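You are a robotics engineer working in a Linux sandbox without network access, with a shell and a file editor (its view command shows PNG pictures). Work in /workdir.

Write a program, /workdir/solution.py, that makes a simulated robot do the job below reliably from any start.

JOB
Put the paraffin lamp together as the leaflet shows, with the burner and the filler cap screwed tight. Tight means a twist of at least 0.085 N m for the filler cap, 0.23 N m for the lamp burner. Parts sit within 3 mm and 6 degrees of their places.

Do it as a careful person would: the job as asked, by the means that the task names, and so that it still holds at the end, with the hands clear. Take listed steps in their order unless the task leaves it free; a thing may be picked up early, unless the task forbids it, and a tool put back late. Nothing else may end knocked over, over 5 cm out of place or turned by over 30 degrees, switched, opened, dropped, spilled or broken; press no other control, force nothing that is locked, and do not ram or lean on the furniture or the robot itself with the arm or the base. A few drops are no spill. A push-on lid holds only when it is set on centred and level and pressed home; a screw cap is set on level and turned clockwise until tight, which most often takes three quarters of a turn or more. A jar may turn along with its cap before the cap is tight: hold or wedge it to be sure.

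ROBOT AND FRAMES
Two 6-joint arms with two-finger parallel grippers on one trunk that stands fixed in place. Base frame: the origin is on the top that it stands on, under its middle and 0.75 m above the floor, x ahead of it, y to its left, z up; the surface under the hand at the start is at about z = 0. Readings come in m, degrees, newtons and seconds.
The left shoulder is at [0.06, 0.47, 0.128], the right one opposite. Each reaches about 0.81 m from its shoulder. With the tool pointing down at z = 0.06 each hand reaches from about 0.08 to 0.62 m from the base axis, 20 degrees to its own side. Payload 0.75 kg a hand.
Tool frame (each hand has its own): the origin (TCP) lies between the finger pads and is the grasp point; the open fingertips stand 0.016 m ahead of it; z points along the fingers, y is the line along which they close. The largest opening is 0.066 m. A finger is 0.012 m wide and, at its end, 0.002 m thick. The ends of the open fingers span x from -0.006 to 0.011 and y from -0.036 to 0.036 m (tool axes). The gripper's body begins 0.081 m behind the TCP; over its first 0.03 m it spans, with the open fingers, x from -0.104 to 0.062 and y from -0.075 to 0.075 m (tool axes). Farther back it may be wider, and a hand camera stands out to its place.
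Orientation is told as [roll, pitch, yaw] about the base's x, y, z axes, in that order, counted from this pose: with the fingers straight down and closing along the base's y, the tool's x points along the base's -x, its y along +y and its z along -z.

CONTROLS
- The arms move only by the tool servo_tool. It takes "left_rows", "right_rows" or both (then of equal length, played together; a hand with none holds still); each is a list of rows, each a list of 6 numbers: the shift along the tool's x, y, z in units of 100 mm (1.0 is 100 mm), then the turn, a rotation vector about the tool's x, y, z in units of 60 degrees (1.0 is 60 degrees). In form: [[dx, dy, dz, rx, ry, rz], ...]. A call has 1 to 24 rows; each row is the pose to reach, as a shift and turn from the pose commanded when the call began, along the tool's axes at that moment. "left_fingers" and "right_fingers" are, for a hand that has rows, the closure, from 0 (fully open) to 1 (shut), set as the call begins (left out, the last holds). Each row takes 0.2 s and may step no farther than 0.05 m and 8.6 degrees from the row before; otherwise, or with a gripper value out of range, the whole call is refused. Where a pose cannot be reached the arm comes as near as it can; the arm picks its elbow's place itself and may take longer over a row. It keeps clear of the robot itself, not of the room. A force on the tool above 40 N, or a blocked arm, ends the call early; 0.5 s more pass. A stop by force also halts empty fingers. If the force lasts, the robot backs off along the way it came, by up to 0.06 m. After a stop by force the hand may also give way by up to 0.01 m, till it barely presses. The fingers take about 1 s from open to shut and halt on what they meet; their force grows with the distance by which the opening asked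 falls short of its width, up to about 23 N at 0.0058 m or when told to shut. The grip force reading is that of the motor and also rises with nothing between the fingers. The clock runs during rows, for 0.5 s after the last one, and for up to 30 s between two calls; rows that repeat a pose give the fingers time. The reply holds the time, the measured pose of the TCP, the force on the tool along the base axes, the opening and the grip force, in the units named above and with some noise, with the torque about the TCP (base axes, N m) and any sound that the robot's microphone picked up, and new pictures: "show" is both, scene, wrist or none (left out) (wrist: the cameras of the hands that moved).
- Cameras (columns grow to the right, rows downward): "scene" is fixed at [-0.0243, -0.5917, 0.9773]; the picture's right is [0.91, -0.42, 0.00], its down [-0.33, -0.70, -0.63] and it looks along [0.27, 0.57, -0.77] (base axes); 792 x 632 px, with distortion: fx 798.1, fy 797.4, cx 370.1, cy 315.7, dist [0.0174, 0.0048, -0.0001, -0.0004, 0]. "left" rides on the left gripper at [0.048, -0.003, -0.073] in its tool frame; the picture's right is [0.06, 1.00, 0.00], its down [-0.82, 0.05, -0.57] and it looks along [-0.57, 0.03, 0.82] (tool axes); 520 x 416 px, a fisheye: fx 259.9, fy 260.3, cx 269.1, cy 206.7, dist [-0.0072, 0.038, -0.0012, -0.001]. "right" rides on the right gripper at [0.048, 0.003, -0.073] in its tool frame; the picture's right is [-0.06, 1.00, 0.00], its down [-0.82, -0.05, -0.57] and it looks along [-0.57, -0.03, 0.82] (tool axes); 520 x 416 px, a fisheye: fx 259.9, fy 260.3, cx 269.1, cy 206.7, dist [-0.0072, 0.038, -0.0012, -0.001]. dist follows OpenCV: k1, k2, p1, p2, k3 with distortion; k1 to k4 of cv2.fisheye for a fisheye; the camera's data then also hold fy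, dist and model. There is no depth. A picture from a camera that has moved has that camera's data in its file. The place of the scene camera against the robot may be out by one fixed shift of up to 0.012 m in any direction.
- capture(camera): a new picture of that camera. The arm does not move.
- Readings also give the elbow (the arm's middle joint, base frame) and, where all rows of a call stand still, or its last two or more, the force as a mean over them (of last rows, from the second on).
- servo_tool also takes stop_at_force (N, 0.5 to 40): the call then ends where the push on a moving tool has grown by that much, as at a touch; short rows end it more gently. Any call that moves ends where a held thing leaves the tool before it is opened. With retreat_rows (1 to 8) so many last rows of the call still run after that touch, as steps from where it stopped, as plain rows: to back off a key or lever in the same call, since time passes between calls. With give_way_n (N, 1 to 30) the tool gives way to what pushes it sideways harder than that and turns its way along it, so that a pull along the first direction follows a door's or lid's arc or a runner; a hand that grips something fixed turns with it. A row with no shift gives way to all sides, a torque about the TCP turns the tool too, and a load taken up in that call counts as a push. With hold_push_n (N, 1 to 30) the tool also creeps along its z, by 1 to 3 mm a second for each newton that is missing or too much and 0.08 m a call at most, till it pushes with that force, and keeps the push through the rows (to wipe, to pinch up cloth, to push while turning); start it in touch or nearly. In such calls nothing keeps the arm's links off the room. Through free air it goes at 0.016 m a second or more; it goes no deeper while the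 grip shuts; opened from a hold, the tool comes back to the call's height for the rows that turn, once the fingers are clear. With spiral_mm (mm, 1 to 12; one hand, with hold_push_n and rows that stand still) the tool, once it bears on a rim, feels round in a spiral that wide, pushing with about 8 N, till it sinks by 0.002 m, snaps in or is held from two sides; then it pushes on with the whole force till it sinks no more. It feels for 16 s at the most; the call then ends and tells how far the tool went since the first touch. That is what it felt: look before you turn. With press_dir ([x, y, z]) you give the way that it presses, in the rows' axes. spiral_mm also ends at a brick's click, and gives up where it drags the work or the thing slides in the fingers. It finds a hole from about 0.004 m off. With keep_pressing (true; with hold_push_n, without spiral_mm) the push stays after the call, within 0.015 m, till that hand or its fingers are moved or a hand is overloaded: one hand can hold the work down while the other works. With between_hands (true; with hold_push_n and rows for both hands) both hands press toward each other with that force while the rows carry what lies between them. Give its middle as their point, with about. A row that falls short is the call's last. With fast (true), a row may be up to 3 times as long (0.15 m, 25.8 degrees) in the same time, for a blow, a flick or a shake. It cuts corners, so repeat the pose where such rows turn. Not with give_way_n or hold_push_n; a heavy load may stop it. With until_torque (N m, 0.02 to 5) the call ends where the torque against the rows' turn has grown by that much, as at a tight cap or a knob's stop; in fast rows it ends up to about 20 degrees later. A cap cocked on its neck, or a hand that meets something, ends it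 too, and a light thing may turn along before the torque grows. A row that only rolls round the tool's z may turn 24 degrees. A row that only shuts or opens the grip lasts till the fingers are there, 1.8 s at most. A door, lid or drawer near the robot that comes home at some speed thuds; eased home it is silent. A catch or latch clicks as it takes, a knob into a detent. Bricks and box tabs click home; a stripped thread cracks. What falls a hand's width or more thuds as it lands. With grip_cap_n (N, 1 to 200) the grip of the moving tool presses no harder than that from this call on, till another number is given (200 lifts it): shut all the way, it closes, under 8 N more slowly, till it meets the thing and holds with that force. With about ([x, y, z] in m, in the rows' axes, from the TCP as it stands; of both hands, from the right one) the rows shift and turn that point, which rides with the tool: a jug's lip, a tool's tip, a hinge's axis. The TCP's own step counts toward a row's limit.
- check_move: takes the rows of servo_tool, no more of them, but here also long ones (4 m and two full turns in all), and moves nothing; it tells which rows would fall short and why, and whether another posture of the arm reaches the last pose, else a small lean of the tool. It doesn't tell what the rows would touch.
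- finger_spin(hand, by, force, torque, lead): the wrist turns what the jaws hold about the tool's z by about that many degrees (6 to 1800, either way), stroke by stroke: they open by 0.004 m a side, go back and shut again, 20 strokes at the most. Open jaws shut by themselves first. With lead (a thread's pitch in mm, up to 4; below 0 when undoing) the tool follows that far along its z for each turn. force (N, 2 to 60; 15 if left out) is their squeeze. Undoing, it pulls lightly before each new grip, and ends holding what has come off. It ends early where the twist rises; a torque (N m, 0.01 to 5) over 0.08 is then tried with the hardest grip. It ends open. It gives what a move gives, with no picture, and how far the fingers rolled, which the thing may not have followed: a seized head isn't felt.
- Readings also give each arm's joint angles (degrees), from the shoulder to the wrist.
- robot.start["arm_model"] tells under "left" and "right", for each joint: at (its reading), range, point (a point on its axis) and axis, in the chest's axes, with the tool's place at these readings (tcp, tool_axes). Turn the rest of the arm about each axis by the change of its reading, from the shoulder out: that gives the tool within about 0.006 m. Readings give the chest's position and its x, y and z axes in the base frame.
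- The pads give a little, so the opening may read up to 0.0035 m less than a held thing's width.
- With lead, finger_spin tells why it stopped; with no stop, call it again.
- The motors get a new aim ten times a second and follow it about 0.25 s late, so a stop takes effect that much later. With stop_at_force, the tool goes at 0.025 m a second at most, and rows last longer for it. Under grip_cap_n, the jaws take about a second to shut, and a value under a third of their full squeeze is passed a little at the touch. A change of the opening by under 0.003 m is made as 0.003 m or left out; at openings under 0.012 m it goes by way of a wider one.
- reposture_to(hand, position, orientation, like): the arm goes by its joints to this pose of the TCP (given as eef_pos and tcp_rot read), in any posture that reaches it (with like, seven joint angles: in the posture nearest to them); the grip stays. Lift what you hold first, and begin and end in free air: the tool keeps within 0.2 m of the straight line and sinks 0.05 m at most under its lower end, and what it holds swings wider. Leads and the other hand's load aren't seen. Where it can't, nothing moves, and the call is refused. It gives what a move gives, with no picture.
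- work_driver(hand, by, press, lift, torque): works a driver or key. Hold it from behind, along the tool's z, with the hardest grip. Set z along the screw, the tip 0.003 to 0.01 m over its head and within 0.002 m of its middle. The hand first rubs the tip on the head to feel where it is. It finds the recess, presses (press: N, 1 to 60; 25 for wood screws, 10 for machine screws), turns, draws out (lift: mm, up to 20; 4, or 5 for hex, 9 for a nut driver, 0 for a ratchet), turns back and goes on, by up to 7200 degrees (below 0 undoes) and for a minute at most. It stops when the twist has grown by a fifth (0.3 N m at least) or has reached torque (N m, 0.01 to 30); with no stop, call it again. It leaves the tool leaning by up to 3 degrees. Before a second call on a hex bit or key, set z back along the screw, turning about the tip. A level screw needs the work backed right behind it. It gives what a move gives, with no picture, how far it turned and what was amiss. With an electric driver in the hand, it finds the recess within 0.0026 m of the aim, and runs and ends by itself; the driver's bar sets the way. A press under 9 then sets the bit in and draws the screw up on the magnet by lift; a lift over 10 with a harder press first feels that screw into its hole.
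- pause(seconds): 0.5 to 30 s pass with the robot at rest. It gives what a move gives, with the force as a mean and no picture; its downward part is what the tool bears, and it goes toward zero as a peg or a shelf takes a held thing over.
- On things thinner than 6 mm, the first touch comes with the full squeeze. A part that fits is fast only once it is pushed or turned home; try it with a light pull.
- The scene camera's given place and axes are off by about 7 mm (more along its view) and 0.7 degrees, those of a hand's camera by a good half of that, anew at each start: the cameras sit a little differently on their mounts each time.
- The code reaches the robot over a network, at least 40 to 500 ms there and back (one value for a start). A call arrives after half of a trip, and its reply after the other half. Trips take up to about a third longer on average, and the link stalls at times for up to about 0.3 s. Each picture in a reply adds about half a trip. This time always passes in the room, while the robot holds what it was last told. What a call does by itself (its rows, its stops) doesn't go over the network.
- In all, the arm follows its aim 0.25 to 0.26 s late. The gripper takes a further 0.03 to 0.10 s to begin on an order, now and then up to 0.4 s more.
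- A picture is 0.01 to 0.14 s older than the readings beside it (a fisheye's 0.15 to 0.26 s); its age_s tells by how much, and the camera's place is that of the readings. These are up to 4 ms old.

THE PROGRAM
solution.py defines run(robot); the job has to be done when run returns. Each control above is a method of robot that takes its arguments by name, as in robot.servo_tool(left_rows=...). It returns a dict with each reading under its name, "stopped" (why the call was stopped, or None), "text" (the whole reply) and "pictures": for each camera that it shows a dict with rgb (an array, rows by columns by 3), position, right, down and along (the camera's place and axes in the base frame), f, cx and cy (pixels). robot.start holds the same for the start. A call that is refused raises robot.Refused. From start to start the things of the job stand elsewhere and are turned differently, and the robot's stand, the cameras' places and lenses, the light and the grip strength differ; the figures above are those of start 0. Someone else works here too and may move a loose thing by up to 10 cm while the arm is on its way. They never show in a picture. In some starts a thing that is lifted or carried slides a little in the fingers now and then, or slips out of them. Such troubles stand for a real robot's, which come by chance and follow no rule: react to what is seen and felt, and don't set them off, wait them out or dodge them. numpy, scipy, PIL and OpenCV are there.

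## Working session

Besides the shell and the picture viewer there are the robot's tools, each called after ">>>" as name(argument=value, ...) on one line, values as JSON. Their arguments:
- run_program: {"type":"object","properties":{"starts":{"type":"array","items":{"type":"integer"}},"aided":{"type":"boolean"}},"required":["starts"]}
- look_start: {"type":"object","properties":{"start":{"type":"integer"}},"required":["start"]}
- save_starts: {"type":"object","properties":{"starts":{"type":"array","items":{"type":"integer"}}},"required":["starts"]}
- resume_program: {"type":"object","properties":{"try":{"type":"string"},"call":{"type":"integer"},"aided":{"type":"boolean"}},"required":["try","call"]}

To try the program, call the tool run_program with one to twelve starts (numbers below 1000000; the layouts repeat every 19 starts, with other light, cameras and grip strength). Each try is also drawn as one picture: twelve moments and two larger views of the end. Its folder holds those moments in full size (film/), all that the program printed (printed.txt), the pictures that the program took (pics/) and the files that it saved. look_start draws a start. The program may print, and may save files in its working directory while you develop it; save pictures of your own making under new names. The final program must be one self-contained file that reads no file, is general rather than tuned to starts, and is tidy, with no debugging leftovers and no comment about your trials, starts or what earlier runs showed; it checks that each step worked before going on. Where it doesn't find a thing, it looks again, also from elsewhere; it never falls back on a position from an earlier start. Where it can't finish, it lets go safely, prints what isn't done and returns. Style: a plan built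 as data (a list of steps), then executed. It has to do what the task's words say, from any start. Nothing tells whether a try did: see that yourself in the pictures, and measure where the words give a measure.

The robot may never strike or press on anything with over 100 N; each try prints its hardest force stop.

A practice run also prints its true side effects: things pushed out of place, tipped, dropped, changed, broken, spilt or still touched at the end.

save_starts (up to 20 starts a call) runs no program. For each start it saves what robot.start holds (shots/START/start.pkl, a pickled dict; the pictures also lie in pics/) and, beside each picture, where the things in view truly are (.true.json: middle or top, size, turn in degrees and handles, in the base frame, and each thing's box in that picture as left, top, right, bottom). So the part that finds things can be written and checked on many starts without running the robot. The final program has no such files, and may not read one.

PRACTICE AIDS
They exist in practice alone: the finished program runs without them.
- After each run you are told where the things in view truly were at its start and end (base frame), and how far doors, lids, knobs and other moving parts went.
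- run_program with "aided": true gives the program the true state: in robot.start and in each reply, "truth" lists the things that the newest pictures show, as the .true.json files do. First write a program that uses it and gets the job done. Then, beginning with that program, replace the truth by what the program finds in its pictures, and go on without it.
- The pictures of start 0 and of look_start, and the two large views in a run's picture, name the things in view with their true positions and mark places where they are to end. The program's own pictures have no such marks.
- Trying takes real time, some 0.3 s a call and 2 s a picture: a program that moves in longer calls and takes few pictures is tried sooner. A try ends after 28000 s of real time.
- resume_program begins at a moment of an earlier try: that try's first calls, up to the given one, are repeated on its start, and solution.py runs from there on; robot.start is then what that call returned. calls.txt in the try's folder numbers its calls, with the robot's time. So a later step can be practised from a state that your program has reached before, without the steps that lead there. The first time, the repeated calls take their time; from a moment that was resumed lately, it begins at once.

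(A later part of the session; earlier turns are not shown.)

View /workdir/runs/054_start417/film.png

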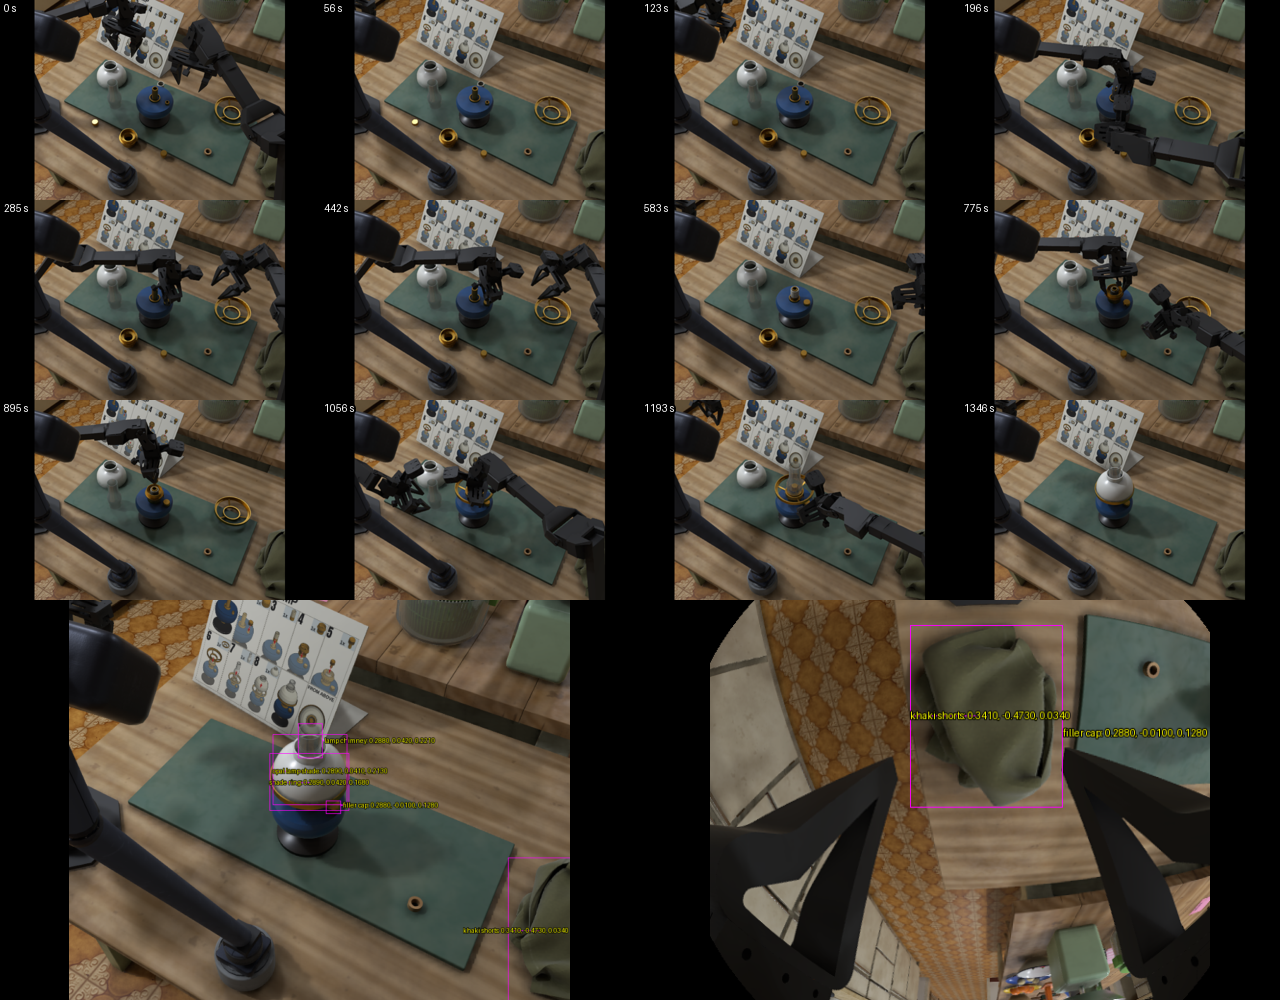

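```bash
cd /workdir && cat runs/054_start417/printed.txt; ls runs/054_start417 runs/054_start417/film; echo; for d in runs/052_* runs/053_*; do echo "== $d"; cat $d/printed.txt; done
```

```text
filler cap: tight at 0.11 N m after 757 degrees
filler cap: in place within 0.6 mm and 0.0 degrees
wick: in place within 0.5 mm and 1.6 degrees
burner: tight at 0.40 N m after 737 degrees
burner: in place within 0.5 mm and 0.5 degrees
flame spreader: in place within 0.5 mm and 1.1 degrees
shade ring: in place within 0.5 mm and 0.4 degrees
chimney: in place within 0.8 mm and 0.6 degrees
shade: in place within 1.1 mm and 0.5 degrees
The lamp is put together.
runs/054_start417:
calls.txt
film
film.png
pics
printed.txt
solution.py

runs/054_start417/film:
00_0s.png
01_56s.png
02_123s.png
03_196s.png
04_285s.png
05_442s.png
06_583s.png
07_775s.png
08_895s.png
09_1056s.png
10_1193s.png
11_1346s.png

== runs/052_start399
filler cap: tight at 0.18 N m after 764 degrees
filler cap: in place within 0.4 mm and 0.6 degrees
wick: in place within 0.8 mm and 1.9 degrees
burner: tight at 0.39 N m after 744 degrees
burner: in place within 0.5 mm and 0.6 degrees
flame spreader: in place within 0.9 mm and 0.4 degrees
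shade ring: in place within 0.9 mm and 0.7 degrees
chimney: in place within 0.5 mm and 0.3 degrees
shade: in place within 1.0 mm and 0.6 degrees
The lamp is put together.
== runs/052_start400
filler cap: tight at 0.14 N m after 755 degrees
filler cap: in place within 0.6 mm and 0.3 degrees
wick: in place within 1.0 mm and 1.3 degrees
burner: the burner has moved
burner: tight at 0.29 N m after 737 degrees
burner: in place within 0.6 mm and 0.7 degrees
flame spreader: in place within 0.6 mm and 0.2 degrees
shade ring: in place within 0.2 mm and 0.6 degrees
chimney: the left arm stopped: stopped in row 17 (left hand): the held thing left the tool; the commanded pose is now the measured one
chimney: in place within 0.5 mm and 0.4 degrees
shade: in place within 1.5 mm and 0.1 degrees
The lamp is put together.
== runs/052_start401
filler cap: tight at 0.12 N m after 750 degrees
filler cap: in place within 0.6 mm and 0.5 degrees
wick: in place within 0.8 mm and 1.1 degrees
burner: tight at 0.35 N m after 724 degrees
burner: in place within 0.5 mm and 0.7 degrees
flame spreader: in place within 0.5 mm and 0.7 degrees
shade ring: in place within 0.7 mm and 0.9 degrees
chimney: in place within 0.6 mm and 0.3 degrees
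shade: the left arm stopped: stopped in row 12 (left hand): the held thing left the tool; the commanded pose is now the measured one
shade: in place within 1.1 mm and 0.4 degrees
The lamp is put together.
== runs/052_start402
filler cap: tight at 0.19 N m after 750 degrees
filler cap: in place within 0.6 mm and 0.1 degrees
wick: in place within 1.1 mm and 0.2 degrees
burner: tight at 0.37 N m after 724 degrees
burner: in place within 0.6 mm and 0.6 degrees
flame spreader: the flame spreader has moved
flame spreader: in place within 1.0 mm and 0.5 degrees
shade ring: in place within 0.7 mm and 0.6 degrees
chimney: in place within 0.9 mm and 0.5 degrees
shade: in place within 1.0 mm and 0.8 degrees
The lamp is put together.
== runs/052_start403
filler cap: tight at 0.13 N m after 769 degrees
filler cap: in place within 0.6 mm and 0.1 degrees
wick: the wick has moved
wick: in place within 0.8 mm and 1.6 degrees
burner: tight at 0.33 N m after 724 degrees
burner: in place within 0.7 mm and 0.7 degrees
flame spreader: in place within 1.4 mm and 1.0 degrees
shade ring: in place within 0.6 mm and 0.6 degrees
chimney: in place within 1.0 mm and 0.2 degrees
shade: in place within 2.5 mm and 0.3 degrees
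The lamp is put together.
== runs/052_start404
filler cap: the wick has moved
filler cap: tight at 0.12 N m after 730 degrees
filler cap: in place within 0.5 mm and 0.3 degrees
wick: in place within 0.2 mm and 1.5 degrees
burner: tight at 0.36 N m after 717 degrees
burner: in place within 0.6 mm and 0.8 degrees
flame spreader: in place within 0.7 mm and 0.9 degrees
shade ring: in place within 0.5 mm and 0.6 degrees
chimney: in place within 0.6 mm and 0.4 degrees
shade: in place within 1.2 mm and 0.2 degrees
The lamp is put together.
== runs/052_start405
filler cap: tight at 0.17 N m after 731 degrees
filler cap: in place within 0.6 mm and 0.7 degrees
wick: in place within 0.2 mm and 1.4 degrees
burner: tight at 0.51 N m after 730 degrees
burner: in place within 0.5 mm and 0.4 degrees
flame spreader: in place within 0.3 mm and 0.1 degrees
shade ring: in place within 0.4 mm and 0.8 degrees
chimney: the left arm stopped: stopped in row 5 (left hand): the held thing left the tool; the commanded pose is now the measured one
chimney: in place within 0.8 mm and 0.1 degrees
shade: in place within 0.9 mm and 0.5 degrees
The lamp is put together.
== runs/052_start406
filler cap: tight at 0.19 N m after 727 degrees
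filler cap: in place within 0.5 mm and 0.5 degrees
wick: in place within 0.5 mm and 1.3 degrees
burner: tight at 0.35 N m after 744 degrees
burner: in place within 0.3 mm and 0.5 degrees
flame spreader: in place within 1.0 mm and 1.3 degrees
shade ring: in place within 1.0 mm and 0.7 degrees
chimney: in place within 0.4 mm and 0.4 degrees
shade: in place within 1.4 mm and 0.6 degrees
The lamp is put together.
== runs/052_start407
filler cap: tight at 0.21 N m after 757 degrees
filler cap: in place within 0.6 mm and 0.2 degrees
wick: in place within 1.6 mm and 1.3 degrees
burner: tight at 0.40 N m after 724 degrees
burner: in place within 0.7 mm and 0.6 degrees
flame spreader: in place within 0.6 mm and 0.3 degrees
shade ring: in place within 0.4 mm and 0.9 degrees
chimney: in place within 1.2 mm and 0.5 degrees
shade: in place within 0.9 mm and 0.1 degrees
The lamp is put together.
== runs/053_start408
filler cap: tight at 0.33 N m after 723 degrees
filler cap: in place within 0.7 mm and 0.2 degrees
wick: in place within 0.7 mm and 1.6 degrees
burner: tight at 0.41 N m after 744 degrees
burner: in place within 0.7 mm and 0.3 degrees
flame spreader: in place within 0.8 mm and 0.3 degrees
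shade ring: in place within 0.6 mm and 0.5 degrees
chimney: in place within 1.0 mm and 0.6 degrees
shade: in place within 1.4 mm and 0.2 degrees
The lamp is put together.
== runs/053_start409
filler cap: tight at 0.22 N m after 750 degrees
filler cap: in place within 0.6 mm and 0.4 degrees
wick: in place within 0.7 mm and 2.0 degrees
burner: tight at 0.35 N m after 737 degrees
burner: in place within 0.5 mm and 0.4 degrees
flame spreader: in place within 0.4 mm and 0.8 degrees
shade ring: in place within 0.3 mm and 0.7 degrees
chimney: in place within 1.2 mm and 0.7 degrees
shade: in place within 1.3 mm and 0.3 degrees
The lamp is put together.
== runs/053_start410
filler cap: tight at 0.18 N m after 764 degrees
filler cap: in place within 0.8 mm and 0.3 degrees
wick: in place within 0.7 mm and 1.6 degrees
burner: tight at 0.42 N m after 737 degrees
burner: in place within 0.6 mm and 0.5 degrees
flame spreader: in place within 0.7 mm and 0.5 degrees
shade ring: in place within 1.2 mm and 0.7 degrees
chimney: in place within 1.5 mm and 0.6 degrees
shade: the shade isn't where it should be
shade: in place within 2.1 mm and 0.4 degrees
The lamp is put together.
== runs/053_start411
filler cap: tight at 0.18 N m after 840 degrees
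filler cap: in place within 0.7 mm and 0.1 degrees
wick: in place within 1.2 mm and 0.4 degrees
burner: tight at 0.36 N m after 717 degrees
burner: in place within 0.5 mm and 0.4 degrees
flame spreader: in place within 1.1 mm and 0.8 degrees
shade ring: in place within 0.8 mm and 0.4 degrees
chimney: in place within 1.5 mm and 0.3 degrees
shade: in place within 1.7 mm and 0.3 degrees
The lamp is put together.
== runs/053_start412
filler cap: tight at 0.17 N m after 740 degrees
filler cap: in place within 0.5 mm and 0.2 degrees
wick: in place within 0.4 mm and 0.6 degrees
burner: tight at 0.35 N m after 717 degrees
burner: in place within 0.7 mm and 0.9 degrees
flame spreader: in place within 0.5 mm and 1.0 degrees
shade ring: in place within 0.4 mm and 0.8 degrees
chimney: in place within 0.7 mm and 0.9 degrees
shade: in place within 1.6 mm and 0.7 degrees
The lamp is put together.
== runs/053_start413
filler cap: tight at 0.12 N m after 730 degrees
filler cap: in place within 0.7 mm and 0.1 degrees
wick: in place within 1.0 mm and 2.2 degrees
burner: tight at 0.39 N m after 724 degrees
burner: in place within 0.5 mm and 0.6 degrees
flame spreader: in place within 1.3 mm and 0.9 degrees
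shade ring: in place within 0.5 mm and 0.8 degrees
chimney: in place within 1.3 mm and 0.4 degrees
shade: in place within 2.0 mm and 0.2 degrees
The lamp is put together.
== runs/053_start414
filler cap: tight at 0.16 N m after 750 degrees
filler cap: in place within 0.8 mm and 0.3 degrees
wick: in place within 0.4 mm and 1.5 degrees
burner: tight at 0.35 N m after 751 degrees
burner: in place within 0.3 mm and 0.3 degrees
flame spreader: in place within 0.6 mm and 0.8 degrees
shade ring: in place within 0.5 mm and 0.7 degrees
chimney: in place within 0.5 mm and 0.3 degrees
shade: in place within 1.2 mm and 0.4 degrees
The lamp is put together.
== runs/053_start415
filler cap: tight at 0.14 N m after 750 degrees
filler cap: in place within 0.6 mm and 0.3 degrees
wick: in place within 0.4 mm and 0.5 degrees
burner: tight at 0.31 N m after 744 degrees
burner: in place within 0.2 mm and 0.8 degrees
flame spreader: in place within 0.4 mm and 0.7 degrees
shade ring: in place within 0.4 mm and 0.6 degrees
chimney: in place within 0.6 mm and 0.2 degrees
shade: in place within 1.1 mm and 0.3 degrees
The lamp is put together.
== runs/053_start416
filler cap: tight at 0.21 N m after 750 degrees
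filler cap: in place within 0.6 mm and 0.6 degrees
wick: in place within 0.9 mm and 1.7 degrees
burner: tight at 0.36 N m after 731 degrees
burner: in place within 0.5 mm and 0.6 degrees
flame spreader: in place within 0.9 mm and 0.1 degrees
shade ring: in place within 0.6 mm and 0.7 degrees
chimney: in place within 0.7 mm and 0.4 degrees
shade: in place within 1.5 mm and 0.7 degrees
The lamp is put together.
```

```bash
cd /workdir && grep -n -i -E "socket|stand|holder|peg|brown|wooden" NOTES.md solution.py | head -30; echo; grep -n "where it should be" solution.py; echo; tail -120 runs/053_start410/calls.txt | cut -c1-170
```

```text
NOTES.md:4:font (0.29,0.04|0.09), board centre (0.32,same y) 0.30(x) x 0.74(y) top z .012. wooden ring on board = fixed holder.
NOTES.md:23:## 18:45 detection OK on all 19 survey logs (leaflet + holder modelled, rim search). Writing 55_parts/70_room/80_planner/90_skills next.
solution.py:142:    """One arm as it is read, and as it truly stands once its errors are estimated.
solution.py:440:HOLDER = [tube("wood", 6.5, 12.5, 12, 24, at=(-81, -250, 0))]
solution.py:957:        """For each place on the ground, how well a circle shows where the standing body's top rim would be."""
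solution.py:1398:        self.holder = Body("holder", HOLDER, Pose(), self.board)
solution.py:1414:        bodies = [self.board, self.holder, self.leaflet, self.lamp, *self.parts.values()] if self.board.state else []
solution.py:1418:        """What is in this arm's way, with the other arm in each of some postures (or as it stands)."""
solution.py:1503:            evidence = Evidence(views, self.board, [self.holder])
solution.py:1520:        for body in self.things(self.board, self.holder, self.leaflet):
solution.py:1526:        sure, pose = Evidence(views, self.board, [self.holder]).find(body)
solution.py:1533:        for body in self.things(self.board, self.holder, self.leaflet) if maps else ():

1825:            raise Trouble(f"the {body.name} isn't where it should be")

605 1352.1 s capture
606 1352.8 s capture
607 1354.8 s servo_tool
608 1356.5 s servo_tool
609 1359.3 s servo_tool
610 1362.0 s servo_tool
611 1362.4 s capture
612 1363.1 s capture
613 1368.0 s servo_tool
614 1372.1 s servo_tool
615 1376.3 s servo_tool
616 1380.8 s servo_tool
617 1385.4 s servo_tool
618 1389.7 s servo_tool
619 1390.2 s capture
620 1395.7 s servo_tool
621 1400.7 s servo_tool
622 1401.1 s capture
623 1402.7 s reposture_to
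624 1403.8 s reposture_to
625 1406.2 s servo_tool
626 1411.0 s servo_tool
627 1415.5 s servo_tool
628 1415.9 s capture
629 1416.6 s capture
630 1421.5 s servo_tool
631 1426.0 s servo_tool
632 1426.5 s capture
633 1431.9 s servo_tool
634 1432.3 s capture
635 1437.2 s servo_tool
636 1437.6 s capture
637 1443.7 s servo_tool
638 1449.3 s servo_tool
639 1449.7 s capture
640 1454.5 s servo_tool
641 1458.9 s servo_tool
642 1459.3 s capture
643 1464.8 s servo_tool
644 1465.2 s capture
645 1470.0 s servo_tool
646 1470.5 s capture
647 1476.4 s servo_tool
648 1481.9 s servo_tool
649 1489.8 s capture
650 1494.3 s servo_tool
651 1498.3 s servo_tool
652 1498.7 s capture
653 1503.2 s servo_tool
654 1507.2 s servo_tool
655 1507.6 s capture
656 1511.6 s servo_tool
657 1514.4 s servo_tool
658 1518.7 s servo_tool
659 1519.1 s capture
660 1525.5 s servo_tool
661 1530.5 s servo_tool
662 1535.4 s servo_tool
663 1535.8 s capture
664 1536.5 s capture
665 1541.7 s servo_tool
666 1546.2 s servo_tool
667 1550.8 s servo_tool
668 1551.2 s capture
669 1551.8 s capture
670 1556.8 s servo_tool
671 1557.3 s capture
672 1557.9 s capture
673 1560.5 s servo_tool
674 1561.8 s servo_tool
675 1563.4 s servo_tool
676 1564.7 s servo_tool
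677 1565.1 s capture
678 1565.8 s capture
679 1567.5 s servo_tool
680 1568.9 s servo_tool
681 1570.2 s servo_tool
682 1571.8 s servo_tool
683 1573.1 s servo_tool
684 1574.7 s servo_tool
685 1576.2 s servo_tool
686 1577.5 s servo_tool
687 1581.9 s servo_tool
688 1586.0 s servo_tool
689 1586.5 s capture
690 1587.1 s capture
691 1589.3 s servo_tool
692 1590.6 s servo_tool
693 1595.0 s servo_tool
694 1595.4 s capture
695 1596.0 s capture
696 1598.0 s servo_tool
697 1599.4 s servo_tool
698 1600.7 s servo_tool
699 1602.0 s servo_tool
700 1603.4 s servo_tool
701 1604.8 s servo_tool
702 1606.2 s servo_tool
703 1607.5 s servo_tool
704 1609.9 s servo_tool
705 1610.3 s capture
706 1611.0 s capture
707 1613.0 s servo_tool
708 1614.3 s servo_tool
709 1616.5 s servo_tool
710 1616.9 s capture
711 1617.6 s capture
712 1619.6 s servo_tool
713 1621.5 s servo_tool
714 1624.4 s servo_tool
715 1627.7 s servo_tool
716 1628.2 s capture
717 1628.8 s capture
718 1630.5 s reposture_to
719 1631.6 s reposture_to
720 1636.9 s servo_tool
721 1642.0 s servo_tool
722 1646.8 s servo_tool
723 1651.3 s servo_tool
724 1655.9 s servo_tool
```

View /workdir/runs/053_start410/film.png

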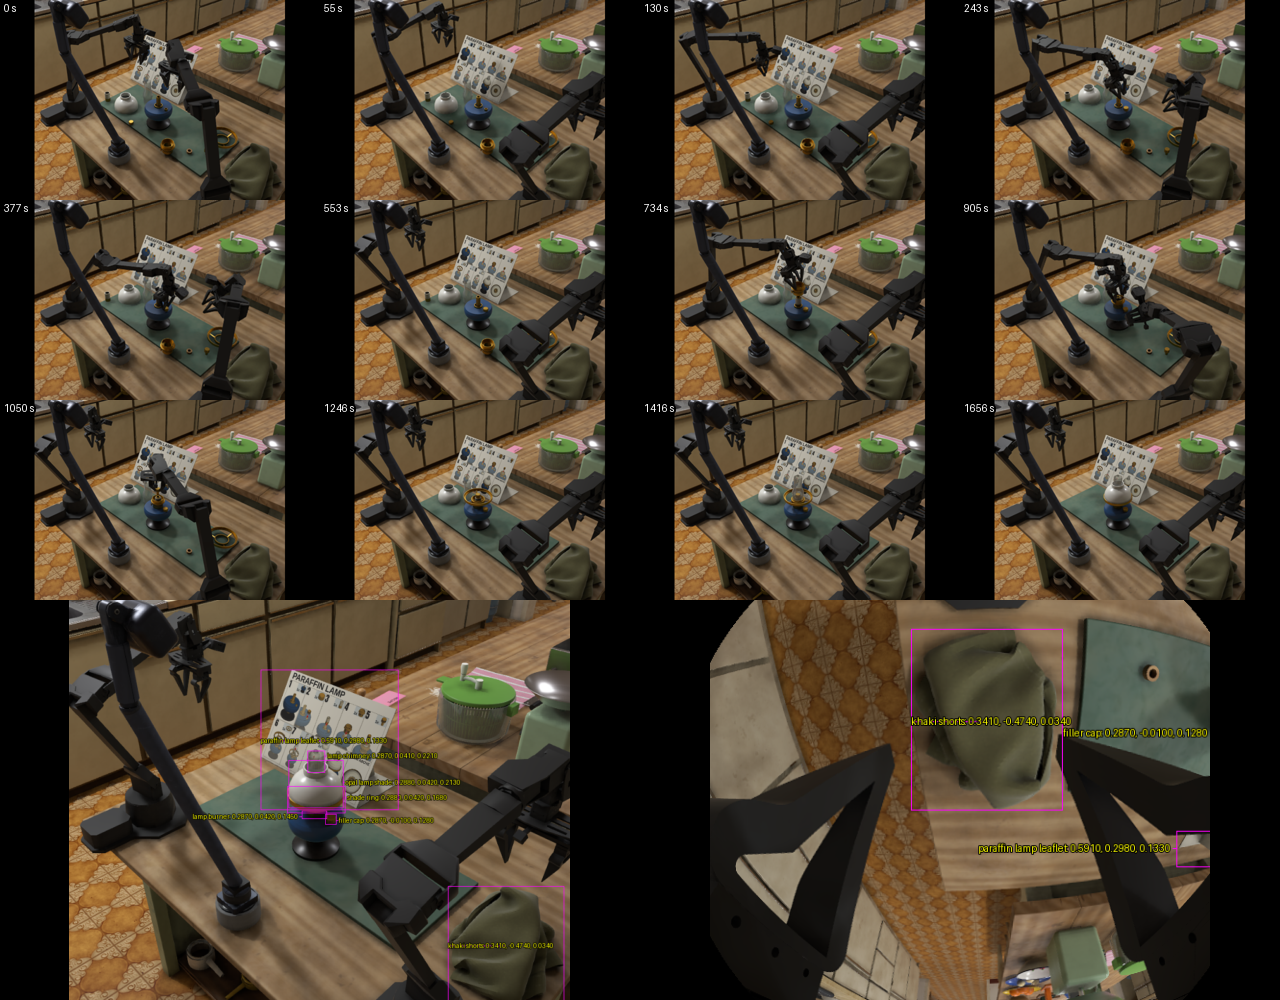

